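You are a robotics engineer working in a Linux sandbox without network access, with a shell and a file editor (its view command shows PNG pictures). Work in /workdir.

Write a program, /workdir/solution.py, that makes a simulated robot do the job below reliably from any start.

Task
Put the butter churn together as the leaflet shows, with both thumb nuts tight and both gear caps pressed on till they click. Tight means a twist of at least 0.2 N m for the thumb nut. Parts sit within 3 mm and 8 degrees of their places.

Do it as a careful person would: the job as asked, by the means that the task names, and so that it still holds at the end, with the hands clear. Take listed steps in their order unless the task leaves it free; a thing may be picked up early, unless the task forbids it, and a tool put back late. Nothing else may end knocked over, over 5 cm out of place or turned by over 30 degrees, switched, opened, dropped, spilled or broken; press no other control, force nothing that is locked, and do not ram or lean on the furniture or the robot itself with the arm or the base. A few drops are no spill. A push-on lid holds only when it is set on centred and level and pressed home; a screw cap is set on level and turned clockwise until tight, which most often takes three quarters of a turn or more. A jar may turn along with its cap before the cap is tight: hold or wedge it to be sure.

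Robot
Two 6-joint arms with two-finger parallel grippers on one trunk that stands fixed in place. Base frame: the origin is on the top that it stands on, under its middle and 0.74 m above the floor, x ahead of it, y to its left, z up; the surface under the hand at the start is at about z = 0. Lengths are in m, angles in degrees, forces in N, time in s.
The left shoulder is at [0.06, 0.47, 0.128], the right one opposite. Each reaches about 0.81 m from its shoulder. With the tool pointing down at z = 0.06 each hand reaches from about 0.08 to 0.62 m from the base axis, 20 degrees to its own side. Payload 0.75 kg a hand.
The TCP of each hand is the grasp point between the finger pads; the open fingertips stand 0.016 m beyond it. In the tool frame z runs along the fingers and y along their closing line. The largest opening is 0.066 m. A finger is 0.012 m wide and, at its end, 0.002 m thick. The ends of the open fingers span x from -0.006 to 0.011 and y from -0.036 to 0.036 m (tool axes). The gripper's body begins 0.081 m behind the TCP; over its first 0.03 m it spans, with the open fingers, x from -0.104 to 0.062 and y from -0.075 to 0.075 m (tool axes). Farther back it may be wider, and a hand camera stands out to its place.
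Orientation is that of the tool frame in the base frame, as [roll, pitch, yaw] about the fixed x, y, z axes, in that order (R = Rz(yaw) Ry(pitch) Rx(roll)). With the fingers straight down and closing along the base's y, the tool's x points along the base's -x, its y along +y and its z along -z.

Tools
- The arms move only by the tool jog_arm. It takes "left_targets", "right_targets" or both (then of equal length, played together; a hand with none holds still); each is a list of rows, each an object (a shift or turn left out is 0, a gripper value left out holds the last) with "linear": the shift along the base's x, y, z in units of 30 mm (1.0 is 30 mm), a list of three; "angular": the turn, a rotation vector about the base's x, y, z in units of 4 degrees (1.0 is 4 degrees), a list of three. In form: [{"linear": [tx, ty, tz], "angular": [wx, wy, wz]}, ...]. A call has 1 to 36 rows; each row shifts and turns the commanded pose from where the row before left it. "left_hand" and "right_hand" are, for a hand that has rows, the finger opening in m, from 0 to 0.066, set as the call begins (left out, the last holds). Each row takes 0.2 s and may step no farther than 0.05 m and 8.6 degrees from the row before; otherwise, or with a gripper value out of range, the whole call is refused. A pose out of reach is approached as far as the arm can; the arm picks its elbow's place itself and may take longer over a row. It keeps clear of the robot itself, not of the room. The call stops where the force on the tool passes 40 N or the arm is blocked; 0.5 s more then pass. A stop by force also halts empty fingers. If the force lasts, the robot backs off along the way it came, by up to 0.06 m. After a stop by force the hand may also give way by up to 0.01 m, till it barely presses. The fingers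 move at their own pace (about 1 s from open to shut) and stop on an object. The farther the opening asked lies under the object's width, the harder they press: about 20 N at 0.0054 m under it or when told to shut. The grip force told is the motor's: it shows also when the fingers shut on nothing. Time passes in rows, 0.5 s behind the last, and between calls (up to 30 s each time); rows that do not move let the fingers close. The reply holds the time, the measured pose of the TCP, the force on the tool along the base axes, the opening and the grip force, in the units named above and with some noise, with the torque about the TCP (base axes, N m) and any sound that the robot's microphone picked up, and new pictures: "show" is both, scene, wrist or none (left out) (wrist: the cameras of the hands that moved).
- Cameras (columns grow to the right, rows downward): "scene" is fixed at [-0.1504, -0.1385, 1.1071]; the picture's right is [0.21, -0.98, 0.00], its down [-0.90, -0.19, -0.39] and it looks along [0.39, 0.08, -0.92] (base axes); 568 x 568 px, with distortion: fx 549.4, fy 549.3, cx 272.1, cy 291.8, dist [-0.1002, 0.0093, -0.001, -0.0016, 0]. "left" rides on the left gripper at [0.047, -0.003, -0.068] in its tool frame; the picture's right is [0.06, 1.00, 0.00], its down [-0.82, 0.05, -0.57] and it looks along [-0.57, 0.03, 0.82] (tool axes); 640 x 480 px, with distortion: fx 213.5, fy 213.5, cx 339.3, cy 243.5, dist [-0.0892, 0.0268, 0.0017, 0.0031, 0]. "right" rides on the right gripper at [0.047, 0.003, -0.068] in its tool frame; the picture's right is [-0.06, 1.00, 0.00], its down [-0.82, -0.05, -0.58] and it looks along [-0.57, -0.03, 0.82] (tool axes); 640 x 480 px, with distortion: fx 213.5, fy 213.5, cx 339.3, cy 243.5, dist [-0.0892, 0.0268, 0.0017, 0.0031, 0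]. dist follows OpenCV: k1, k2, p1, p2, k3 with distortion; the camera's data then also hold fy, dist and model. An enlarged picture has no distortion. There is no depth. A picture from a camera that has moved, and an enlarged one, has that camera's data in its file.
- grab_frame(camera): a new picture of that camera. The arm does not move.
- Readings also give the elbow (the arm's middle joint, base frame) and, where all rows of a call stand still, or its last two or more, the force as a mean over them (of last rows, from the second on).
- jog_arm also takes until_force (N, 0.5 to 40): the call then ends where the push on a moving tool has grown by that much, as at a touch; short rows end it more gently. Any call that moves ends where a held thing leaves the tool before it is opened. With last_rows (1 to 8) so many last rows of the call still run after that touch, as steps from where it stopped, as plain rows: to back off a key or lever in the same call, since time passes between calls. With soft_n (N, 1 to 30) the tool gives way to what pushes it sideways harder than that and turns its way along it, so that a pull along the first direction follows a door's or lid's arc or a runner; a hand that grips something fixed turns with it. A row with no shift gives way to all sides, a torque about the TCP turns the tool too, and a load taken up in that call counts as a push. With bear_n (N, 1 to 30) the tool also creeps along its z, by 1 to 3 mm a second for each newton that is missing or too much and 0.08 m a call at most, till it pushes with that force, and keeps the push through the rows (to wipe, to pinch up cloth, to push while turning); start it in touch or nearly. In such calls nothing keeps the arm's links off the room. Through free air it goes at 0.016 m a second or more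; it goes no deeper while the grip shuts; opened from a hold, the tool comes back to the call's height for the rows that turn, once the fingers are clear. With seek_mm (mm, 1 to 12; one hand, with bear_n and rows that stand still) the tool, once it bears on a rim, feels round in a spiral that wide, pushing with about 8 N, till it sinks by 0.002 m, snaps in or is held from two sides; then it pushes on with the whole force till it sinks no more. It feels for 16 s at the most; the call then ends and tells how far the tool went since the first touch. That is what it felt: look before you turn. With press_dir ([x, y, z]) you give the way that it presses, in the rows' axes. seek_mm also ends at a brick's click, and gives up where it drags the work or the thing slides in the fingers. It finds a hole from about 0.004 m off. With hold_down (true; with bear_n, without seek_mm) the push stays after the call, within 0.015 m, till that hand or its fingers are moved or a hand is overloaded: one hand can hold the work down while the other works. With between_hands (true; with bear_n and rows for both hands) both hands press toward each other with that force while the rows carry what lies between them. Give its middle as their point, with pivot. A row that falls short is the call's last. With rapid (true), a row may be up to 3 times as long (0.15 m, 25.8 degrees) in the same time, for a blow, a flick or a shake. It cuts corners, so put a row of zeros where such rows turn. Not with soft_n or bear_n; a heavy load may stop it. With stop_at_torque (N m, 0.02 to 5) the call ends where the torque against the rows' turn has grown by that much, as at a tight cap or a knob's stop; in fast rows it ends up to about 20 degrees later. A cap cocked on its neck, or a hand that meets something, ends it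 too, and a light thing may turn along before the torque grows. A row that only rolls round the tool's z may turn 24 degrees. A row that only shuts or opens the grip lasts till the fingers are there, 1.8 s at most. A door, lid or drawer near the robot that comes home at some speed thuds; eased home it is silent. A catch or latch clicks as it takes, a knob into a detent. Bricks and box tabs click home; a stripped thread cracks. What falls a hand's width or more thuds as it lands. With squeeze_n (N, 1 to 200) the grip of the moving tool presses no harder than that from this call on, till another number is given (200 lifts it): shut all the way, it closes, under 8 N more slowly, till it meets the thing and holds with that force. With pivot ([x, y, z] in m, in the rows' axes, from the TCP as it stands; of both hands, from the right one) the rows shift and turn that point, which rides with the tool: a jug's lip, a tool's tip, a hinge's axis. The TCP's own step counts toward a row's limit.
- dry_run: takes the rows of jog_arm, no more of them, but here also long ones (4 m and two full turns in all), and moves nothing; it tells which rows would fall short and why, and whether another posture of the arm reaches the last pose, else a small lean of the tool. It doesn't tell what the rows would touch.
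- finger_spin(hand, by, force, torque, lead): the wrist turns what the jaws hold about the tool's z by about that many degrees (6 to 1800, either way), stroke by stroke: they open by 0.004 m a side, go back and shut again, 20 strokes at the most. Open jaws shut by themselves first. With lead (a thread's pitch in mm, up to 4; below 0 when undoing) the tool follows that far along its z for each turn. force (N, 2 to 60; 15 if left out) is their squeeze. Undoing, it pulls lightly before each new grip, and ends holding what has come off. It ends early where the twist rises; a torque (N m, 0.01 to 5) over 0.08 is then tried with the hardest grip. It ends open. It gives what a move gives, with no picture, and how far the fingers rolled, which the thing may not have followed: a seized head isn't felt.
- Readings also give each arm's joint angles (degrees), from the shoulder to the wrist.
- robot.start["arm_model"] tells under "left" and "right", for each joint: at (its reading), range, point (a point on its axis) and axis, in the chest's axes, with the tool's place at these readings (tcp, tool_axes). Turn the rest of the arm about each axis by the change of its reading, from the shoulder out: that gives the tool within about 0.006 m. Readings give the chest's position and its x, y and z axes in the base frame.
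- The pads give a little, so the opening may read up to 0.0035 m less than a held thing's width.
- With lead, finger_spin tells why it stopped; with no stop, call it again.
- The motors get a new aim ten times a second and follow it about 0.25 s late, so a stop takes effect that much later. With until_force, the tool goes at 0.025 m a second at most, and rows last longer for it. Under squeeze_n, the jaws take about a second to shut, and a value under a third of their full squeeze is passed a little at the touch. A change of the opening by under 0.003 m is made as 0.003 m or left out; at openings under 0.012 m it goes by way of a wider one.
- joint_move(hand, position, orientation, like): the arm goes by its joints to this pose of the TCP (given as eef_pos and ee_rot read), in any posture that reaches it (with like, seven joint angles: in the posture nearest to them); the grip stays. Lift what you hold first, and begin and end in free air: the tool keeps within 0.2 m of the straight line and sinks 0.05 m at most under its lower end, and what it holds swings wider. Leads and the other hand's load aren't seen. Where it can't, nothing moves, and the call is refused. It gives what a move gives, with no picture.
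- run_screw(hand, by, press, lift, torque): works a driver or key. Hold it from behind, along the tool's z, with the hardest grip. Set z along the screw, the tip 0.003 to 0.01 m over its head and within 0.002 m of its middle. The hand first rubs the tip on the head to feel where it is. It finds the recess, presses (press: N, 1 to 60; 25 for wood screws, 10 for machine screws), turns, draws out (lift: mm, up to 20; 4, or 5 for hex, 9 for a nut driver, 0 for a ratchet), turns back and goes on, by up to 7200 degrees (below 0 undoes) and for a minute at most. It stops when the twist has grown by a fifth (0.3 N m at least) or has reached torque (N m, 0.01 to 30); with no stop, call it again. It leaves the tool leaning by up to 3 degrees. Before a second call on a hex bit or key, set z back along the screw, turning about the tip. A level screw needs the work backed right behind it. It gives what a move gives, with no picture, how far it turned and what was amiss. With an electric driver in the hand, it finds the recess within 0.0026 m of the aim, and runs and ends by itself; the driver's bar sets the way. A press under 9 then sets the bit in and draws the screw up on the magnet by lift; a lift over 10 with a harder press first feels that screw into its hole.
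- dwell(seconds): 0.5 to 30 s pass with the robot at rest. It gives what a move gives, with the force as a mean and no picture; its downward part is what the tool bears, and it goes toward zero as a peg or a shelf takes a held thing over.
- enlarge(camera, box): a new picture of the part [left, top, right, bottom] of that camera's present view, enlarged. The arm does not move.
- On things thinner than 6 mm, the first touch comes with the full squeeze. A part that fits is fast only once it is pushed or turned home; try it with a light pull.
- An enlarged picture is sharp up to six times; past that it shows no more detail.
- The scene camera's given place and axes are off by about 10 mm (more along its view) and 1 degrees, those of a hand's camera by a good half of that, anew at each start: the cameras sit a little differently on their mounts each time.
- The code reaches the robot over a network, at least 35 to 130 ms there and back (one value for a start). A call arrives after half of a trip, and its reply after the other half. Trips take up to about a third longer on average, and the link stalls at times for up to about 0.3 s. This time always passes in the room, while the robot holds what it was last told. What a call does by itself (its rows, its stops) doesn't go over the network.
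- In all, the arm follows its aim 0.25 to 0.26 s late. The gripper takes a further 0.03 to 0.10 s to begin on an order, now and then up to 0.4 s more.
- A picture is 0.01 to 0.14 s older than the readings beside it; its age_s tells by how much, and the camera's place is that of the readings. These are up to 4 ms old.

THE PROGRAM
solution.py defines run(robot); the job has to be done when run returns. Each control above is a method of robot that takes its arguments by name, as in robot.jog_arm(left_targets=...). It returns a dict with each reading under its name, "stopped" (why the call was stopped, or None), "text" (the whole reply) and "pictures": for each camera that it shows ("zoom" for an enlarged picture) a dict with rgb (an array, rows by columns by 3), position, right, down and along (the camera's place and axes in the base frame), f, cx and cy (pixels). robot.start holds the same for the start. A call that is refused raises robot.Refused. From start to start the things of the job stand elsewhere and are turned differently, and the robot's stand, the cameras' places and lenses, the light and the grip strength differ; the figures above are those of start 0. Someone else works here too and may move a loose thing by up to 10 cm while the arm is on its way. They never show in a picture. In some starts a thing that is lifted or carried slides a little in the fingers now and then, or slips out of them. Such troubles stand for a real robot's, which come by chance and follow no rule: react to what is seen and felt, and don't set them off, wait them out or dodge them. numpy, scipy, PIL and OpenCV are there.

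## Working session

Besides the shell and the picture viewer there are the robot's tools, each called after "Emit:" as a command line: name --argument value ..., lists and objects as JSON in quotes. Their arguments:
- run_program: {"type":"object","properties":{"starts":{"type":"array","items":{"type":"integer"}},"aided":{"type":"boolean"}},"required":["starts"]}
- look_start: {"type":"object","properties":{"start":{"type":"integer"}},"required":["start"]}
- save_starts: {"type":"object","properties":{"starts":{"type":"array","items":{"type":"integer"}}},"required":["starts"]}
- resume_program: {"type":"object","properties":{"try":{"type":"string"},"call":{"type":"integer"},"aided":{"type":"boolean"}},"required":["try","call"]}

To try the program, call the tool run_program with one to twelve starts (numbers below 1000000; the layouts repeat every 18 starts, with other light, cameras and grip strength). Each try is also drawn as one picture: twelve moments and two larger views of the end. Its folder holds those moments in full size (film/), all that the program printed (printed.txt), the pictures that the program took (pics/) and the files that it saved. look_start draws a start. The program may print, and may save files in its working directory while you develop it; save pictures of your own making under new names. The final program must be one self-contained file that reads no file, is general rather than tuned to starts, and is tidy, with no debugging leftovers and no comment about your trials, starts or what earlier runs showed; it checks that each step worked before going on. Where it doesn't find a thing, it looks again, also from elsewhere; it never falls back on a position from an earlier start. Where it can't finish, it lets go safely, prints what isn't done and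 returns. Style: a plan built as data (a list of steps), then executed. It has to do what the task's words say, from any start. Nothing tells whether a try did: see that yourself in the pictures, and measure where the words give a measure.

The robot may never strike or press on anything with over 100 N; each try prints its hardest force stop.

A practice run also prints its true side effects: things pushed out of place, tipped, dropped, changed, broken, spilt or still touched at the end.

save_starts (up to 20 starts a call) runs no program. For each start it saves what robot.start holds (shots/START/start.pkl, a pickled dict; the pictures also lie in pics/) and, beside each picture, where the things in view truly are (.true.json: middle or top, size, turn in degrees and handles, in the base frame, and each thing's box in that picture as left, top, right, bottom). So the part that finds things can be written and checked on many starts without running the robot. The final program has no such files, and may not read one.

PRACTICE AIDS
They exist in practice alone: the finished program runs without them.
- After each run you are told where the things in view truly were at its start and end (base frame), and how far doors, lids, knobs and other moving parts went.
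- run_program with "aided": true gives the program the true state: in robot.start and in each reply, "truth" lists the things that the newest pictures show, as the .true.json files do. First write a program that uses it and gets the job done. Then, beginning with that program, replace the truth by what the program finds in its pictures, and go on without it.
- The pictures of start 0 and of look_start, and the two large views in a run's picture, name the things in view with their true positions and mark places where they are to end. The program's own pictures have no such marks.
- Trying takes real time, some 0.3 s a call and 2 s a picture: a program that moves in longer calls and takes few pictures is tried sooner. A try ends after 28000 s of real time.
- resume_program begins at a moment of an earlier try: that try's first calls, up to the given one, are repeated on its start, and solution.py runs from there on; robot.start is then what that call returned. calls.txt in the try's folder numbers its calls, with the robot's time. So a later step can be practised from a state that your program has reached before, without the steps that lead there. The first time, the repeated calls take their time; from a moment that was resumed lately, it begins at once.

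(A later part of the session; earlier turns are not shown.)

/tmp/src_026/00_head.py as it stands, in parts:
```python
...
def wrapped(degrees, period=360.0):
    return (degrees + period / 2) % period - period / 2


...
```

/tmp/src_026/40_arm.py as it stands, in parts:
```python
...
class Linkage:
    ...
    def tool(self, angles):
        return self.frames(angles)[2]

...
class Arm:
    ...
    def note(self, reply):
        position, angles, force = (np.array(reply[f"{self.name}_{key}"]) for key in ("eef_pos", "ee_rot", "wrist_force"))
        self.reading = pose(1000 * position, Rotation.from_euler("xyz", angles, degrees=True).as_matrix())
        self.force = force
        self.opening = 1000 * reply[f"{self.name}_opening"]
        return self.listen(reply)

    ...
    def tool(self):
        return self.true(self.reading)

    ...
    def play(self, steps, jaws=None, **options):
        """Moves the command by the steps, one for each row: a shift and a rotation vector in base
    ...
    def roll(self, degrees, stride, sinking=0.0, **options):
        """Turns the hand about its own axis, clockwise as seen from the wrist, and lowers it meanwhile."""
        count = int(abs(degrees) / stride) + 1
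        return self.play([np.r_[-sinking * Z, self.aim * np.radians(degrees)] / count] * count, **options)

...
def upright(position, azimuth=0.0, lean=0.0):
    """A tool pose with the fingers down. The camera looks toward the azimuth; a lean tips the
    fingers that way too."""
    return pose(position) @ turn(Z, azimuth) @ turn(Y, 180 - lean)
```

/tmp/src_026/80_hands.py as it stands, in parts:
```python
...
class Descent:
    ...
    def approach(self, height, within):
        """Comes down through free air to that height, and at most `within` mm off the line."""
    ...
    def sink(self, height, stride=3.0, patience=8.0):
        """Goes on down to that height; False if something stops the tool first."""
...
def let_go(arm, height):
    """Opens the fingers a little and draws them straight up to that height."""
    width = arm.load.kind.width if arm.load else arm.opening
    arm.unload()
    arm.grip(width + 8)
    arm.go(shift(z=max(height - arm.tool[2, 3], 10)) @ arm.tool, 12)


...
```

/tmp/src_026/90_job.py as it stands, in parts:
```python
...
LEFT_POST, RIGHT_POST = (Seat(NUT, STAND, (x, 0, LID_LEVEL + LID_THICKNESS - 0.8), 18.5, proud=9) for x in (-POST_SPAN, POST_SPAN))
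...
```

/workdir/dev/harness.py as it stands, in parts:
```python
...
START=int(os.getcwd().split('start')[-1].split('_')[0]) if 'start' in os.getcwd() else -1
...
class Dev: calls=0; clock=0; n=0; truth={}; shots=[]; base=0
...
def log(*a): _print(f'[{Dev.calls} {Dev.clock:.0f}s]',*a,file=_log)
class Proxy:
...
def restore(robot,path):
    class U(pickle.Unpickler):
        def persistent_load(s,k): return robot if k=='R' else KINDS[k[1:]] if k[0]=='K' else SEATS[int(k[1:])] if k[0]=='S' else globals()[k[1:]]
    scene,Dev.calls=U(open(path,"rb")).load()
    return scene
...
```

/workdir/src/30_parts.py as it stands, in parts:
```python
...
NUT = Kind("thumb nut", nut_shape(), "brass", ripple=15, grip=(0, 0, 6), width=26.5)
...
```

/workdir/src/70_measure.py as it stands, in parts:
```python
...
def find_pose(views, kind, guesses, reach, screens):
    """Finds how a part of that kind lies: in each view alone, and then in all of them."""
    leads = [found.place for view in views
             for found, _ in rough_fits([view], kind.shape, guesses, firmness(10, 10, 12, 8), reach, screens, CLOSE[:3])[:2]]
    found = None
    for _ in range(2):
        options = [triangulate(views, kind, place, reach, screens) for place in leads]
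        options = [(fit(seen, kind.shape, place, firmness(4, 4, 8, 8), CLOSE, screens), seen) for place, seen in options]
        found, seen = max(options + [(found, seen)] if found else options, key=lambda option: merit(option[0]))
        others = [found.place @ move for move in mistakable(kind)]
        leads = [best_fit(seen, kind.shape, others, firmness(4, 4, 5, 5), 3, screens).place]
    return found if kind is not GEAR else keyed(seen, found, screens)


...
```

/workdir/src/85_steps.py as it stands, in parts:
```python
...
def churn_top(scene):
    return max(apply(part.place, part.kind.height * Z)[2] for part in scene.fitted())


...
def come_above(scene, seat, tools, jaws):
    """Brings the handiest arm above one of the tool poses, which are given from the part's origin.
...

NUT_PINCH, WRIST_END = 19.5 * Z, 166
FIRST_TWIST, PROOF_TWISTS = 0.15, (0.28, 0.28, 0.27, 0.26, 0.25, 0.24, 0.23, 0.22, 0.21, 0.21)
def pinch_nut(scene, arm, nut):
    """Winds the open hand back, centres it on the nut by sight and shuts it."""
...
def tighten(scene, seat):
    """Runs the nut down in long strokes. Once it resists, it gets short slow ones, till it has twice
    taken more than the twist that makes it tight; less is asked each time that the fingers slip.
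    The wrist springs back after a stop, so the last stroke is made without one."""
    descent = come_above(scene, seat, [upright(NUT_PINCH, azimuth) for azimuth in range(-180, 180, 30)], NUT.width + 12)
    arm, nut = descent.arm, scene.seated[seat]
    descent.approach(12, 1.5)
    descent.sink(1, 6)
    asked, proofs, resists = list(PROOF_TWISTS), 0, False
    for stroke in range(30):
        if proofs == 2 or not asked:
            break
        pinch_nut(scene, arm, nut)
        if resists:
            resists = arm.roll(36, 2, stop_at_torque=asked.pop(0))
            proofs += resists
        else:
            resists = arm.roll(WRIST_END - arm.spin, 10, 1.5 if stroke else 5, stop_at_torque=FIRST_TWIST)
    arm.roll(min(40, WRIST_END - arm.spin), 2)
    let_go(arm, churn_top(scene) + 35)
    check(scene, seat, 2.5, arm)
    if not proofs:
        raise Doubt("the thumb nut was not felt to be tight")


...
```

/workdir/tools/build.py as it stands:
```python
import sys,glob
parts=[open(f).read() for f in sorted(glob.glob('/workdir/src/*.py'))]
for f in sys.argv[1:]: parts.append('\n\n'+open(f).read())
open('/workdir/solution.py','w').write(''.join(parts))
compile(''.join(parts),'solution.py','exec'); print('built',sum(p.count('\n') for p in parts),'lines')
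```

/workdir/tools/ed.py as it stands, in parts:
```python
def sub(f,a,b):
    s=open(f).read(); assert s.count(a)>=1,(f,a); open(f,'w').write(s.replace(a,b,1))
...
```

```bash
cd /workdir && grep " X \|yaw as\|>>" runs/027_start4/log.txt | cut -c1-120 | awk 'NR<=11 || 1' | sed -e 's/\[[0-9]* [0-9]*s\]//' | head -130
```

```text
 yaw as left -8.0
   X +2.5 spin -44.0 yaw -8.0 T [0.04, -0.02, 0.05] open 37.9 0.0
   X +2.5 spin -41.8 yaw -8.0 T [0.03, -0.03, 0.05] open 37.9 0.0
   X +2.5 spin -38.8 yaw -8.0 T [-0.03, -0.02, 0.03] open 37.9 0.1
   X +2.5 spin -36.6 yaw -8.0 T [0.03, -0.01, 0.05] open 37.9 0.0
   X +2.5 spin -34.3 yaw -8.0 T [0.0, 0.0, 0.05] open 37.9 0.0
   X +2.5 spin -31.3 yaw -8.0 T [0.0, 0.05, 0.01] open 37.9 0.0
   X +2.5 spin -29.1 yaw -8.0 T [0.02, -0.03, 0.06] open 37.9 0.0
   X +2.5 spin -26.7 yaw -8.0 T [0.03, 0.01, 0.02] open 37.9 0.1
   X +2.5 spin -24.0 yaw -8.0 T [0.03, 0.06, 0.06] open 37.9 0.1
   X +2.5 spin -21.7 yaw -8.0 T [-0.02, -0.04, 0.03] open 37.9 0.1
   X -2.5 spin -23.1 yaw -8.0 T [0.0, 0.09, -0.19] open 25.8 21.8
   X -2.5 spin -25.7 yaw -8.0 T [-0.14, -0.02, -0.17] open 25.8 21.4
   X -2.5 spin -28.4 yaw -8.0 T [-0.07, 0.11, -0.07] open 25.5 22.3
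   X -2.5 spin -30.8 yaw -8.0 T [0.01, -0.03, -0.05] open 25.2 22.2
   X -2.5 spin -33.3 yaw -7.0 T [-0.01, 0.0, -0.05] open 24.9 21.8
   X -2.5 spin -35.5 yaw -7.0 T [-0.02, 0.04, -0.11] open 24.6 22.0
   X -2.5 spin -38.3 yaw -7.0 T [-0.14, 0.02, -0.09] open 24.5 21.6
   X -2.5 spin -40.5 yaw -7.0 T [-0.12, 0.19, -0.16] open 24.4 22.2
   X -2.5 spin -43.0 yaw -6.0 T [-0.08, -0.05, -0.17] open 24.5 22.3
   X -2.5 spin -45.8 yaw -3.0 T [-0.15, -0.01, -0.14] open 24.5 21.9
   X -2.5 spin -48.5 yaw -1.0 T [-0.15, 0.08, -0.11] open 24.5 22.1
   X -2.5 spin -50.8 yaw 1.0 T [-0.03, 0.06, -0.17] open 24.5 22.3
   X -2.5 spin -53.3 yaw 3.0 T [0.01, 0.0, -0.07] open 24.4 21.8
   X -2.5 spin -55.6 yaw 6.0 T [0.03, -0.05, -0.06] open 24.4 22.0
   X -2.5 spin -58.2 yaw 8.0 T [-0.01, 0.1, -0.11] open 24.4 22.3
   X -2.5 spin -60.8 yaw 11.0 T [-0.1, 0.11, -0.11] open 24.4 22.4
   X -2.5 spin -63.3 yaw 13.0 T [-0.14, 0.09, -0.11] open 24.4 22.0
   X -2.5 spin -65.7 yaw 16.0 T [-0.09, 0.12, -0.05] open 24.4 22.1
   X -2.5 spin -68.2 yaw 19.0 T [-0.12, 0.11, -0.07] open 24.4 21.8
   X -2.5 spin -70.8 yaw 21.0 T [-0.18, 0.12, -0.06] open 24.4 21.9
   X -2.5 spin -73.2 yaw 24.0 T [-0.13, 0.14, -0.03] open 24.4 22.1
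   X -2.5 spin -75.7 yaw 26.0 T [-0.17, 0.15, -0.02] open 24.4 22.2
   X -2.5 spin -78.2 yaw 29.0 T [-0.07, 0.12, -0.07] open 24.4 21.8
   X -2.5 spin -80.8 yaw 31.0 T [-0.11, -0.02, -0.09] open 24.4 21.8
   X -2.5 spin -83.6 yaw 34.0 T [-0.16, 0.01, -0.03] open 24.4 22.2
   X -2.5 spin -85.7 yaw 36.0 T [-0.17, -0.01, -0.08] open 24.4 22.2
   X -2.5 spin -88.2 yaw 39.0 T [-0.15, 0.0, -0.08] open 24.4 21.6
   X -2.5 spin -90.9 yaw 42.0 T [-0.15, 0.1, -0.07] open 24.4 22.2
   X -2.5 spin -93.2 yaw 44.0 T [-0.07, 0.13, -0.06] open 24.4 21.7
   X -2.5 spin -95.9 yaw 47.0 T [-0.03, 0.08, -0.07] open 24.4 21.7
   X -2.5 spin -98.3 yaw 49.0 T [-0.08, 0.13, -0.05] open 24.4 22.4
   X -2.5 spin -100.6 yaw 52.0 T [-0.04, 0.1, -0.1] open 24.4 22.0
   X -2.5 spin -103.3 yaw 54.0 T [0.01, -0.03, -0.08] open 24.4 21.9
   X -2.5 spin -105.7 yaw 57.0 T [-0.04, 0.07, -0.04] open 24.4 21.8
   X -2.5 spin -108.3 yaw 59.0 T [0.01, 0.02, -0.07] open 24.4 22.1
   X -2.5 spin -110.7 yaw 62.0 T [0.03, 0.1, -0.09] open 24.4 22.1
   X -2.5 spin -113.1 yaw 64.0 T [-0.07, 0.12, -0.1] open 24.4 21.9
   X -2.5 spin -115.7 yaw 67.0 T [-0.09, 0.12, -0.11] open 24.4 22.0
   X -2.5 spin -118.4 yaw 70.0 T [-0.03, -0.1, -0.06] open 24.4 22.2
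   X -2.5 spin -120.8 yaw 72.0 T [-0.12, 0.09, -0.07] open 24.4 22.1
   X -2.5 spin -123.0 yaw 74.0 T [-0.08, 0.08, -0.05] open 24.4 21.9
   X -2.5 spin -126.1 yaw 78.0 T [-0.11, -0.07, -0.09] open 24.4 21.7
   X -2.5 spin -128.4 yaw 80.0 T [-0.07, 0.06, -0.08] open 24.4 21.9
   X -2.5 spin -130.7 yaw 82.0 T [0.12, -0.04, -0.08] open 24.4 21.9
   X +2.5 spin -129.2 yaw 81.0 T [-0.14, -0.04, 0.06] open 24.4 22.0
   X +2.5 spin -126.4 yaw 78.0 T [-0.05, -0.03, 0.04] open 24.4 21.8
   X +2.5 spin -124.0 yaw 76.0 T [-0.04, -0.01, 0.03] open 24.4 22.0
   X +2.5 spin -121.5 yaw 73.0 T [-0.03, 0.02, 0.05] open 24.4 21.9
   X +2.5 spin -119.2 yaw 71.0 T [-0.06, -0.06, 0.02] open 24.4 22.3
   X +2.5 spin -116.4 yaw 68.0 T [0.01, 0.02, 0.01] open 24.4 22.2
   X +2.5 spin -114.1 yaw 66.0 T [0.01, -0.1, 0.05] open 24.4 21.6
   X +2.5 spin -111.2 yaw 63.0 T [0.05, -0.07, 0.06] open 24.4 22.1
   X +2.5 spin -108.9 yaw 61.0 T [-0.14, 0.06, 0.05] open 24.4 22.2
   X +2.5 spin -106.7 yaw 59.0 T [-0.07, -0.03, 0.05] open 24.2 22.1
   X +2.5 spin -104.1 yaw 56.0 T [-0.12, 0.01, 0.08] open 24.2 22.1
   X +2.5 spin -101.4 yaw 54.0 T [-0.02, -0.05, 0.04] open 24.2 21.7
   X +2.5 spin -99.2 yaw 52.0 T [-0.06, -0.08, 0.08] open 24.2 21.8
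   X +2.5 spin -96.8 yaw 49.0 T [0.0, -0.11, 0.08] open 24.2 21.8
   X +2.5 spin -94.1 yaw 47.0 T [-0.05, -0.1, 0.05] open 24.2 22.2
   X +2.5 spin -91.6 yaw 44.0 T [-0.02, -0.13, 0.05] open 24.2 22.0
   X +2.5 spin -89.2 yaw 42.0 T [-0.14, -0.01, 0.08] open 24.2 22.2
   X +2.5 spin -86.8 yaw 39.0 T [-0.17, 0.02, 0.1] open 24.2 22.5
   X +2.5 spin -84.1 yaw 37.0 T [-0.07, 0.11, 0.08] open 24.2 22.0
   X +2.5 spin -81.8 yaw 35.0 T [-0.1, 0.09, 0.06] open 24.2 22.1
   X +2.5 spin -79.0 yaw 32.0 T [-0.03, 0.14, 0.11] open 24.2 21.8
   X +2.5 spin -76.5 yaw 29.0 T [-0.07, 0.12, 0.1] open 24.2 22.2
   X +2.5 spin -74.2 yaw 27.0 T [-0.1, 0.12, 0.09] open 24.2 22.2
   X +2.5 spin -71.5 yaw 25.0 T [-0.08, 0.12, 0.09] open 24.2 21.8
   X +2.5 spin -69.0 yaw 22.0 T [0.04, 0.0, 0.09] open 24.1 22.0
   X +2.5 spin -66.8 yaw 20.0 T [0.01, 0.04, 0.12] open 24.1 22.5
   X +2.5 spin -63.8 yaw 28.0 T [-0.08, -0.02, 0.1] open 21.7 21.5
   X +2.5 spin -61.8 yaw 27.0 T [-0.12, 0.06, 0.09] open 21.6 21.5
   X +2.5 spin -59.1 yaw 25.0 T [-0.13, 0.09, 0.14] open 21.4 22.3
   X +2.5 spin -56.7 yaw 25.0 T [0.0, 0.04, 0.04] open 20.9 22.0
   X +2.5 spin -53.9 yaw 23.0 T [0.01, 0.11, 0.16] open 20.7 22.2
   X +2.5 spin -51.6 yaw 21.0 T [-0.16, 0.17, 0.11] open 20.7 21.7
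   X +2.5 spin -49.4 yaw 19.0 T [0.06, -0.01, 0.12] open 20.7 22.2
   X +2.5 spin -46.8 yaw 17.0 T [0.01, 0.0, 0.15] open 20.7 22.0
   X +2.5 spin -44.4 yaw 14.0 T [0.08, 0.05, 0.17] open 20.7 22.5
   X +2.5 spin -41.9 yaw 12.0 T [0.03, 0.05, 0.1] open 20.7 22.4
   X +2.5 spin -39.2 yaw 9.0 T [0.07, 0.06, 0.11] open 20.7 22.3
   X +2.5 spin -36.9 yaw 7.0 T [0.03, -0.01, 0.13] open 20.7 21.9
   X +2.5 spin -34.3 yaw 4.0 T [0.03, 0.01, 0.14] open 20.6 21.8
   X +2.5 spin -31.7 yaw 2.0 T [0.04, 0.13, 0.14] open 20.6 22.3
   X +2.5 spin -29.6 yaw 0.0 T [0.05, 0.03, 0.18] open 20.6 22.2
   X +2.5 spin -26.7 yaw -3.0 T [0.0, 0.19, 0.21] open 20.6 21.8
   X +2.5 spin -24.4 yaw -5.0 T [0.02, 0.03, 0.22] open 20.6 22.2
   X +2.5 spin -21.6 yaw -7.0 T [-0.09, 0.21, 0.25] open 20.7 22.6
   X +2.5 spin -19.7 yaw -9.0 T [-0.04, 0.05, 0.26] open 20.7 21.6
   X +2.5 spin -17.1 yaw -11.0 T [-0.14, 0.05, 0.32] open 20.9 21.5
   X +2.5 spin -14.8 yaw -12.0 T [-0.04, 0.05, 0.32] open 20.9 22.0
   X +2.5 spin -11.9 yaw -13.0 T [-0.05, 0.18, 0.33] open 21.1 21.8
   X +2.5 spin -9.9 yaw -15.0 T [-0.03, 0.01, 0.33] open 21.1 21.9
   X +2.5 spin -6.9 yaw -15.0 T [-0.05, 0.09, 0.09] open 19.6 21.7
   X +2.5 spin -3.9 yaw -17.0 T [-0.06, 0.05, -0.06] open 15.3 21.5
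   X +2.5 spin -1.6 yaw -17.0 T [-0.09, 0.03, -0.04] open 14.7 21.8
   X +2.5 spin 1.0 yaw -17.0 T [-0.06, 0.07, 0.08] open 14.1 22.2
   X +2.5 spin 3.1 yaw -17.0 T [-0.05, 0.16, 0.19] open 14.0 22.0
   X +2.5 spin 6.0 yaw -18.0 T [-0.06, 0.03, -0.07] open 11.8 22.2
   X +2.5 spin 8.5 yaw -17.0 T [-0.11, 0.04, 0.03] open 10.5 22.3
   X +2.5 spin 10.8 yaw -17.0 T [-0.13, 0.06, 0.01] open 9.5 22.0
   X +2.5 spin 13.3 yaw -17.0 T [0.02, -0.01, 0.0] open 8.5 22.2
   X +2.5 spin 16.0 yaw -18.0 T [-0.1, 0.08, 0.04] open 7.7 22.1
   X +2.5 spin 18.6 yaw -18.0 T [0.04, 0.01, 0.02] open 7.0 21.9
   X +2.5 spin 20.9 yaw -18.0 T [0.05, 0.04, 0.06] open 6.4 22.3
   >> jog_arm stopped in row 3 (right hand): the held thing left the tool; the commanded pose is now the measu
   X +2.5 spin 23.4 yaw -18.0 T [0.01, -0.03, 0.02] open 0.0 17.7
   X +2.5 spin 25.5 yaw -18.0 T [-0.01, 0.02, 0.03] open 0.0 16.9
   X +2.5 spin 28.0 yaw -18.0 T [-0.02, -0.01, 0.04] open 0.0 16.7
   X +2.5 spin 30.8 yaw -18.0 T [-0.07, 0.0, 0.03] open 0.0 17.2
   X +2.5 spin 33.2 yaw -18.0 T [-0.02, -0.05, 0.03] open 0.0 17.5
```

```bash
cd /workdir && cat > dev/e10.py <<'E'
def run(robot):
    global WRIST_END
    robot=Proxy(robot)
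    scene=restore(robot,'/workdir/runs/026_start%d/state_6.pkl'%START); Dev.calls=0
    for a in scene.arms: a.note(robot.start)
    seat=LEFT_POST
    descent = come_above(scene, seat, [upright(NUT_PINCH, azimuth) for azimuth in range(-180, 180, 30)], NUT.width + 12)
    arm, nut = descent.arm, scene.seated[seat]
    descent.approach(12, 1.5); descent.sink(1, 6)
    def tr():
        c=[t for t in Dev.truth if t['name']=='thumb nut']; t=min(c,key=lambda t:np.linalg.norm(1e3*np.array(t['centre'])-arm.tool[:3,3]))
        s=[t for t in Dev.truth if t['name'] in('churn stand','churn lid')]
        return 'rel %.0f'%wrapped(t['yaw']-s[0]['yaw']),s[0]['yaw'],s[0]['centre'][:2]
    def show(t): log('  X',t,'spin %.1f'%arm.spin,*tr(),'Tz',Dev.last[arm.name+'_wrist_torque'][2],'F',arm.force,'open %.1f'%arm.opening)
    def slow(deg,n):
        for i in range(n):
            arm.play([np.r_[0,0,0,arm.aim*np.radians(deg)],np.zeros(6),np.zeros(6)]); show(deg)
    show('as left')
    WRIST_END=90; pinch_nut(scene,arm,nut); WRIST_END=166
    arm.roll(-70,4); show('undone')
    pinch_nut(scene,arm,nut); show('pinched'); slow(3,18)
    pinch_nut(scene,arm,nut); show('pinched'); slow(3,14)
    pinch_nut(scene,arm,nut); show('pinched'); arm.roll(40,2); show('long')
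    pinch_nut(scene,arm,nut); show('pinched'); arm.roll(40,10); show('fast')
    pinch_nut(scene,arm,nut); show('pinched'); arm.roll(40,20); show('faster')
    pinch_nut(scene,arm,nut); show('pinched')
    for tq in (0.2,0.3,0.5):
        r=arm.note(robot.finger_spin(hand=arm.name,by=60,torque=tq,lead=1)); show('spin %s'%tq)
    let_go(arm,churn_top(scene)+35)
E
python3 tools/build.py dev/harness.py dev/e10.py
```

```text
built 2401 lines
```

Emit:
resume_program --try "026_start4" --call 677 --aided true

```text
start 4: the program ran to its end; ended at 946 s after 110 calls; force stops 0; side effects: none; picture: runs/028_start4/film.png
truly, at the start (base frame, m): churn stand middle [0.318, -0.14, 0.072], turned -90.0 degrees; dasher shaft middle [0.401, 0.234, 0.081], turned -85.0 degrees; churn paddle middle [0.269, 0.199, 0.023], turned -85.0 degrees; churn paddle middle [0.17, 0.056, 0.011], turned 62.0 degrees; paddle spacer middle [0.2, -0.037, 0.007], turned 8.0 degrees; churn lid middle [0.423, -0.415, 0.031], turned -90.0 degrees; shaft bushing middle [0.348, 0.245, 0.02], turned 37.0 degrees; small gear middle [0.385, -0.574, 0.006], turned 126.0 degrees; crank wheel middle [0.275, -0.306, 0.035], turned -96.0 degrees; gear cap middle [0.403, 0.187, 0.019], turned -126.0 degrees; thumb nut middle [0.209, -0.487, 0.012], turned 111.0 degrees; gear cap middle [0.448, -0.059, 0.007], turned -178.0 degrees; thumb nut middle [0.318, -0.407, 0.019], turned -49.0 degrees; dasher board middle [0.335, 0.142, 0.018], turned -85.0 degrees; churn leaflet middle [0.626, -0.165, 0.133], turned -90.0 degrees; lid board middle [0.358, -0.415, 0.006], turned -90.0 degrees
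truly, at the end (base frame, m): churn stand middle [0.296, -0.131, 0.072], turned -84.0 degrees; dasher shaft middle [0.296, -0.132, 0.091], turned -85.0 degrees; churn paddle middle [0.296, -0.132, 0.097], turned -174.0 degrees; churn paddle middle [0.295, -0.132, 0.061], turned 5.0 degrees; churn lid middle [0.296, -0.132, 0.137], turned -84.0 degrees; shaft bushing middle [0.347, 0.245, 0.02], turned 37.0 degrees; small gear middle [0.385, -0.574, 0.006], turned 126.0 degrees; crank wheel middle [0.275, -0.306, 0.035], turned -96.0 degrees; gear cap middle [0.402, 0.187, 0.019], turned -126.0 degrees; gear cap middle [0.448, -0.059, 0.007], turned -178.0 degrees; thumb nut middle [0.288, -0.054, 0.133], turned -9.0 degrees; dasher board middle [0.334, 0.143, 0.018], turned -84.0 degrees; napkin middle [0.383, 0.51, 0.022], its own corners [[0.382, 0.404, 0.001], [0.323, 0.472, 0.001], [0.449, 0.589, 0.001], [0.407, 0.515, 0.043]], 23% lying open; churn leaflet middle [0.626, -0.165, 0.133], turned -90.0 degrees; lid board middle [0.358, -0.415, 0.006], turned -90.0 degrees
```

```bash
cd /workdir && grep " X \|>>" runs/028_start4/log.txt | sed -e 's/\[[0-9]* [0-9]*s\]//' | cut -c1-260
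```

```text
   X as left spin -34.7 rel 81 -89.0 [0.316, -0.139] Tz -0.01 F [1.8 2.3 1.3] open 38.1
   X undone spin -158.7 rel 100 -84.0 [0.308, -0.139] Tz -0.14 F [1.7 7.7 0.6] open 20.2
   X pinched spin -165.3 rel 100 -84.0 [0.308, -0.139] Tz 0.03 F [1.4 1.6 0.1] open 25.8
   X 3 spin -162.3 rel 97 -84.0 [0.308, -0.139] Tz 0.08 F [ 0.4 -0.2 -0.4] open 25.8
   X 3 spin -159.4 rel 94 -84.0 [0.308, -0.139] Tz 0.13 F [1.3 0.  0.4] open 25.8
   X 3 spin -156.6 rel 92 -84.0 [0.308, -0.139] Tz 0.19 F [ 1.3  0.  -0.4] open 25.8
   X 3 spin -153.5 rel 89 -84.0 [0.308, -0.139] Tz 0.2 F [-0.1 -1.6 -0.9] open 25.9
   X 3 spin -150.7 rel 87 -84.0 [0.308, -0.139] Tz 0.22 F [1.3 0.5 0. ] open 25.9
   X 3 spin -147.6 rel 87 -84.0 [0.308, -0.139] Tz 0.2 F [0.4 0.8 0.6] open 26.0
   X 3 spin -144.4 rel 87 -84.0 [0.308, -0.139] Tz 0.14 F [ 0.7 -1.4  0.1] open 26.0
   X 3 spin -141.6 rel 86 -84.0 [0.308, -0.139] Tz 0.13 F [ 0.  -1.8  0.3] open 26.0
   X 3 spin -138.0 rel 86 -84.0 [0.308, -0.139] Tz 0.06 F [ 0.2 -1.4 -0.7] open 25.9
   X 3 spin -135.1 rel 86 -84.0 [0.308, -0.139] Tz 0.11 F [-0.2  0.  -0.3] open 25.8
   X 3 spin -132.2 rel 86 -84.0 [0.308, -0.139] Tz -0.01 F [1.3 0.8 1.4] open 25.5
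   X 3 spin -129.2 rel 86 -84.0 [0.308, -0.139] Tz 0.02 F [-0.7 -0.7  0.2] open 25.1
   X 3 spin -126.5 rel 86 -84.0 [0.308, -0.139] Tz 0.14 F [-1.2 -1.8 -0.9] open 24.9
   X 3 spin -123.4 rel 85 -84.0 [0.308, -0.139] Tz 0.24 F [0.8 1.6 0. ] open 25.1
   X 3 spin -120.5 rel 83 -84.0 [0.308, -0.139] Tz 0.25 F [0.4 0.5 0.2] open 25.1
   X 3 spin -117.5 rel 81 -84.0 [0.308, -0.139] Tz 0.27 F [ 0.1 -0.7 -0.7] open 25.1
   X 3 spin -114.8 rel 79 -84.0 [0.308, -0.139] Tz 0.33 F [ 1.5  0.2 -0.5] open 25.1
   X 3 spin -111.8 rel 77 -84.0 [0.308, -0.139] Tz 0.3 F [ 0.9 -0.3  0.5] open 25.2
   X pinched spin -166.2 rel 77 -84.0 [0.308, -0.139] Tz 0.02 F [-0.3  0.   0.2] open 26.0
   X 3 spin -163.3 rel 77 -84.0 [0.308, -0.139] Tz 0.1 F [ 0.3  0.1 -0.6] open 25.8
   X 3 spin -160.7 rel 77 -84.0 [0.308, -0.139] Tz 0.07 F [1.  1.9 0.5] open 25.6
   X 3 spin -157.4 rel 77 -84.0 [0.308, -0.139] Tz 0.05 F [-0.8 -0.6 -0.4] open 25.1
   X 3 spin -154.9 rel 77 -84.0 [0.308, -0.139] Tz 0.12 F [-1.3 -2.1 -0.3] open 25.1
   X 3 spin -151.9 rel 77 -84.0 [0.308, -0.139] Tz 0.2 F [-1.1  0.   0.1] open 24.9
   X 3 spin -148.6 rel 77 -84.0 [0.308, -0.139] Tz 0.29 F [-0.4  1.7  1.5] open 25.1
   X 3 spin -146.0 rel 76 -84.0 [0.308, -0.139] Tz 0.32 F [-0.5  0.7  0.2] open 25.3
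   X 3 spin -143.0 rel 76 -84.0 [0.308, -0.139] Tz 0.28 F [ 2.3  1.  -0.5] open 25.6
   X 3 spin -139.7 rel 76 -84.0 [0.308, -0.139] Tz 0.28 F [ 2.8  1.6 -0.2] open 25.8
   X 3 spin -136.9 rel 76 -84.0 [0.308, -0.139] Tz 0.22 F [2.3 2.5 0.4] open 25.8
   X 3 spin -133.3 rel 76 -84.0 [0.308, -0.139] Tz 0.04 F [1.8 1.7 0.3] open 25.5
   X 3 spin -130.4 rel 76 -84.0 [0.307, -0.139] Tz 0.08 F [3.3 1.8 0.5] open 25.3
   X 3 spin -127.2 rel 76 -84.0 [0.307, -0.139] Tz 0.08 F [ 1.7  1.3 -0.5] open 24.8
   X 3 spin -124.7 rel 76 -83.0 [0.307, -0.139] Tz 0.14 F [0.6 0.4 0.5] open 24.4
   X pinched spin -164.0 rel 76 -83.0 [0.307, -0.139] Tz -0.09 F [0.9 0.6 0.1] open 25.9
   X long spin -124.7 rel 75 -82.0 [0.305, -0.138] Tz 0.16 F [4.4 3.1 0. ] open 24.8
   X pinched spin -165.3 rel 75 -82.0 [0.305, -0.138] Tz 0.0 F [0.9 0.8 0.2] open 26.0
   X fast spin -126.0 rel 75 -82.0 [0.304, -0.138] Tz 0.18 F [4.2 1.9 0.3] open 23.1
   X pinched spin -165.0 rel 75 -82.0 [0.304, -0.138] Tz -0.08 F [-0.6 -0.9 -0.9] open 26.0
   X faster spin -125.7 rel 75 -82.0 [0.304, -0.138] Tz 0.09 F [ 0.1  0.7 -0.4] open 25.9
   X pinched spin -164.8 rel 75 -82.0 [0.304, -0.138] Tz -0.04 F [-0.6 -0.6  0.2] open 25.9
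   >> finger_spin None fingers rolled: 60.0 | strokes: 2
   X spin 0.2 spin -96.0 rel 75 -81.0 [0.302, -0.138] Tz 0.03 F [0.9 1.8 0.8] open 41.0
   >> finger_spin the grip shut on nothing fingers rolled: 19.0 | strokes: 1 | stopped: the grip shut on nothing
   X spin 0.3 spin -70.0 rel 75 -84.0 [0.296, -0.131] Tz 0.02 F [0.3 0.4 1.1] open 0.0
   >> finger_spin the jaws are shut, and hold nothing fingers rolled: 0.0 | strokes: 0 | stopped: the jaws are shut, and hold nothing
   X spin 0.5 spin -70.0 rel 75 -84.0 [0.296, -0.131] Tz 0.02 F [0.1 0.6 0.6] open 0.0
```

```bash
cd /workdir && for d in runs/026_*; do echo $d; grep "stroke\|STEP [68]" $d/log.txt | awk '/STEP/{printf "\n  "} /stroke/{ if ($0 ~ /stopped True/ || $0 !~ /asked 0.15/) {match($0,/asked [^ ]*/); a=substr($0,RSTART+6,RLENGTH-6); match($0,/stopped [A-Z]/); s=substr($0,RSTART+8,1); match($0,/spin [-0-9]*/); p=substr($0,RSTART+5,RLENGTH-5); match($0,/yaw [-0-9]*/); y=substr($0,RSTART+4,RLENGTH-4); match($0,/open [0-9.]* [0-9.]*/); o=substr($0,RSTART+5,RLENGTH-5); printf "[%s %s sp%s y%s %s] ",a,s,p,y,o} }'; echo; done; echo; for d in runs/0[12]*; do f=$d/log.txt; [ -f $f ] && grep -o "grip [0-9.]*" $f | awk -v d=$d '{s+=$2;n++} END{if(n) printf "%s %.1f\n", d, s/n}'; done | sed 's/runs.0[0-9]*_//' | sort -u -k1,1 | sort -k2 -n | tr '\n' ';'
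```

```text
runs/026_start1

  [0.15 T sp79 y80 24.8 29.8] [0.28 T sp-158 y73 25.3 30.2] [0.28 T sp-163 y72 24.8 29.9] [None F sp-139 y67 25.0 30.4] 
  [0.15 T sp39 y-168 24.8 29.8] [0.28 F sp-131 y176 24.3 29.8] [0.15 T sp-160 y173 25.0 30.2] [0.28 T sp-156 y173 24.8 30.1] [0.27 T sp-155 y173 24.8 30.2] [None F sp-132 y170 25.2 29.6] 
runs/026_start14

  
  [0.15 T sp24 y165 24.8 32.5] [0.28 T sp-147 y158 24.8 32.9] [0.28 T sp-146 y157 24.8 33.0] [None F sp-123 y151 25.2 33.6] 
  [0.15 T sp63 y-110 24.8 32.7] [0.28 T sp-133 y-126 24.8 33.1] [0.28 F sp-131 y-130 23.8 32.8] [0.15 T sp-162 y-134 24.8 33.5] [0.27 T sp-161 y-134 24.8 32.8] [None F sp-138 y-136 24.5 32.8] 
runs/026_start15

  [0.15 T sp-114 y-24 24.7 32.6] [0.28 T sp-138 y-33 24.7 32.8] [0.28 T sp-133 y-37 25.0 33.2] [None F sp-110 y-41 24.7 32.7] 
  [0.15 T sp58 y70 24.7 33.6] [0.28 T sp-148 y63 24.7 32.8] [0.28 T sp-147 y61 24.7 33.1] [None F sp-124 y53 25.2 33.5] 
runs/026_start16

  [0.15 T sp128 y-155 25.0 26.4] [0.28 T sp-152 y-160 25.0 27.1] [0.28 F sp-130 y-161 23.8 26.5] [0.15 T sp-151 y-165 25.0 27.0] [0.27 T sp-146 y-165 25.0 27.0] [None F sp-123 y-166 24.6 27.1] 
  [0.15 T sp-57 y-145 25.0 27.0] [0.28 T sp-151 y-156 25.0 26.8] [0.28 T sp-151 y-156 25.0 26.9] [None F sp-128 y-158 25.0 26.9] 
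runs/026_start2

  [0.15 T sp111 y39 24.9 30.9] [0.28 F sp-130 y31 22.3 31.2] [0.15 T sp-163 y24 24.9 30.8] [0.28 T sp-159 y24 24.9 31.1] [0.27 T sp-159 y24 24.9 31.0] [None F sp-136 y23 24.9 30.8] 
  [0.15 T sp41 y118 24.9 31.4] [0.28 F sp-130 y109 23.8 31.0] [0.15 T sp-161 y104 24.9 30.9] [0.28 T sp-156 y103 24.9 31.6] [0.27 T sp-157 y103 24.9 31.1] [None F sp-134 y102 24.4 30.5] 
runs/026_start3

  [0.15 T sp27 y96 24.8 32.3] [0.28 T sp-151 y96 24.8 32.8] [0.28 T sp-151 y96 24.8 32.3] [None F sp-129 y87 25.8 33.6] 
  [0.15 T sp38 y-20 24.8 32.8] [0.28 T sp-136 y-24 24.8 32.2] [0.28 T sp-165 y-26 25.2 33.5] [None F sp-142 y-32 24.7 32.9] 
runs/026_start4

  [0.15 T sp58 y-1 25.1 21.7] [0.28 T sp-151 y-6 25.1 21.8] [0.28 T sp-151 y-7 25.1 22.2] [None F sp-128 y-8 25.1 21.3] 
  [0.15 T sp26 y51 24.9 22.5] [0.28 T sp-141 y41 25.1 21.7] [0.28 T sp-140 y40 25.1 22.1] [None F sp-117 y39 25.1 21.6] 
runs/026_start7

  [0.15 T sp58 y71 24.8 32.8] [0.28 T sp-153 y67 24.8 32.8] [0.28 T sp-153 y66 24.8 32.8] [None F sp-130 y56 25.8 32.6] 
  [0.15 T sp71 y115 24.6 33.1] [0.28 F sp-131 y103 24.8 33.1] [0.15 T sp-164 y94 25.1 33.0] [0.28 T sp-159 y94 24.8 34.2] [0.27 T sp-159 y94 24.8 33.1] [None F sp-136 y90 25.3 33.1] 

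start12 0.0;start0 20.0;start4 22.0;start16 27.1;start1 30.0;start2 31.0;start14 32.7;start3 32.9;start5 32.9;start15 33.0;start8 33.1;start7 33.2;
```

```bash
cd /workdir && python3 - <<'E'
exec(open('/workdir/tools/ed.py').read())
sub('src/85_steps.py','''    The wrist springs back after a stop, so the last stroke is made without one."""''','''    Two last strokes without a stop give it all the twist that the fingers can."""''')
sub('src/85_steps.py','''    arm.roll(min(40, WRIST_END - arm.spin), 2)
''','''    for _ in range(2):
        pinch_nut(scene, arm, nut)
        arm.roll(SHORT_STROKE, 2)
''')
sub('src/85_steps.py','resists = arm.roll(36, 2,','resists = arm.roll(SHORT_STROKE, 2,')
sub('src/85_steps.py','NUT_PINCH, WRIST_END = 19.5 * Z, 166','NUT_PINCH, WRIST_END, SHORT_STROKE = 19.5 * Z, 166, 36')
E
cat dev/full.py; cat tools/build.py; python3 tools/build.py dev/harness.py dev/watch.py dev/full.py && python3 tools/mock.py 3 | grep -E "done|setback|CRASH" | tail -20
```

```text
_run=run
def run(robot):
    import traceback
    try: _run(Proxy(robot))
    except Exception as e: log(traceback.format_exc()); _print('CRASH',repr(e))
    _print('end',Dev.clock,'s',Dev.calls,'calls')
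import sys,glob
parts=[open(f).read() for f in sorted(glob.glob('/workdir/src/*.py'))]
for f in sys.argv[1:]: parts.append('\n\n'+open(f).read())
open('/workdir/solution.py','w').write(''.join(parts))
compile(''.join(parts),'solution.py','exec'); print('built',sum(p.count('\n') for p in parts),'lines')
built 2462 lines
done: set the lid onto the posts
done: set a thumb nut onto the left post
done: tighten the left thumb nut
done: set the other thumb nut onto the right post
done: tighten the right thumb nut
done: slide the bushing into the lid
done: set the small gear onto the shaft
done: set the crank wheel onto the lid's axle
done: set a gear cap onto the shaft
setback (press the shaft's cap home): the fingertips did not meet the gear cap
setback (press the shaft's cap home): the fingertips did not meet the gear cap
setback (press the shaft's cap home): the fingertips did not meet the gear cap
setback (press the shaft's cap home): the fingertips did not meet the gear cap
setback (press the shaft's cap home): the fingertips did not meet the gear cap
setback (press the shaft's cap home): the fingertips did not meet the gear cap
setback (press the shaft's cap home): the fingertips did not meet the gear cap
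setback (press the shaft's cap home): the fingertips did not meet the gear cap
not done: press the shaft's cap home
not done: set the other gear cap onto the axle
not done: press the axle's cap home
```

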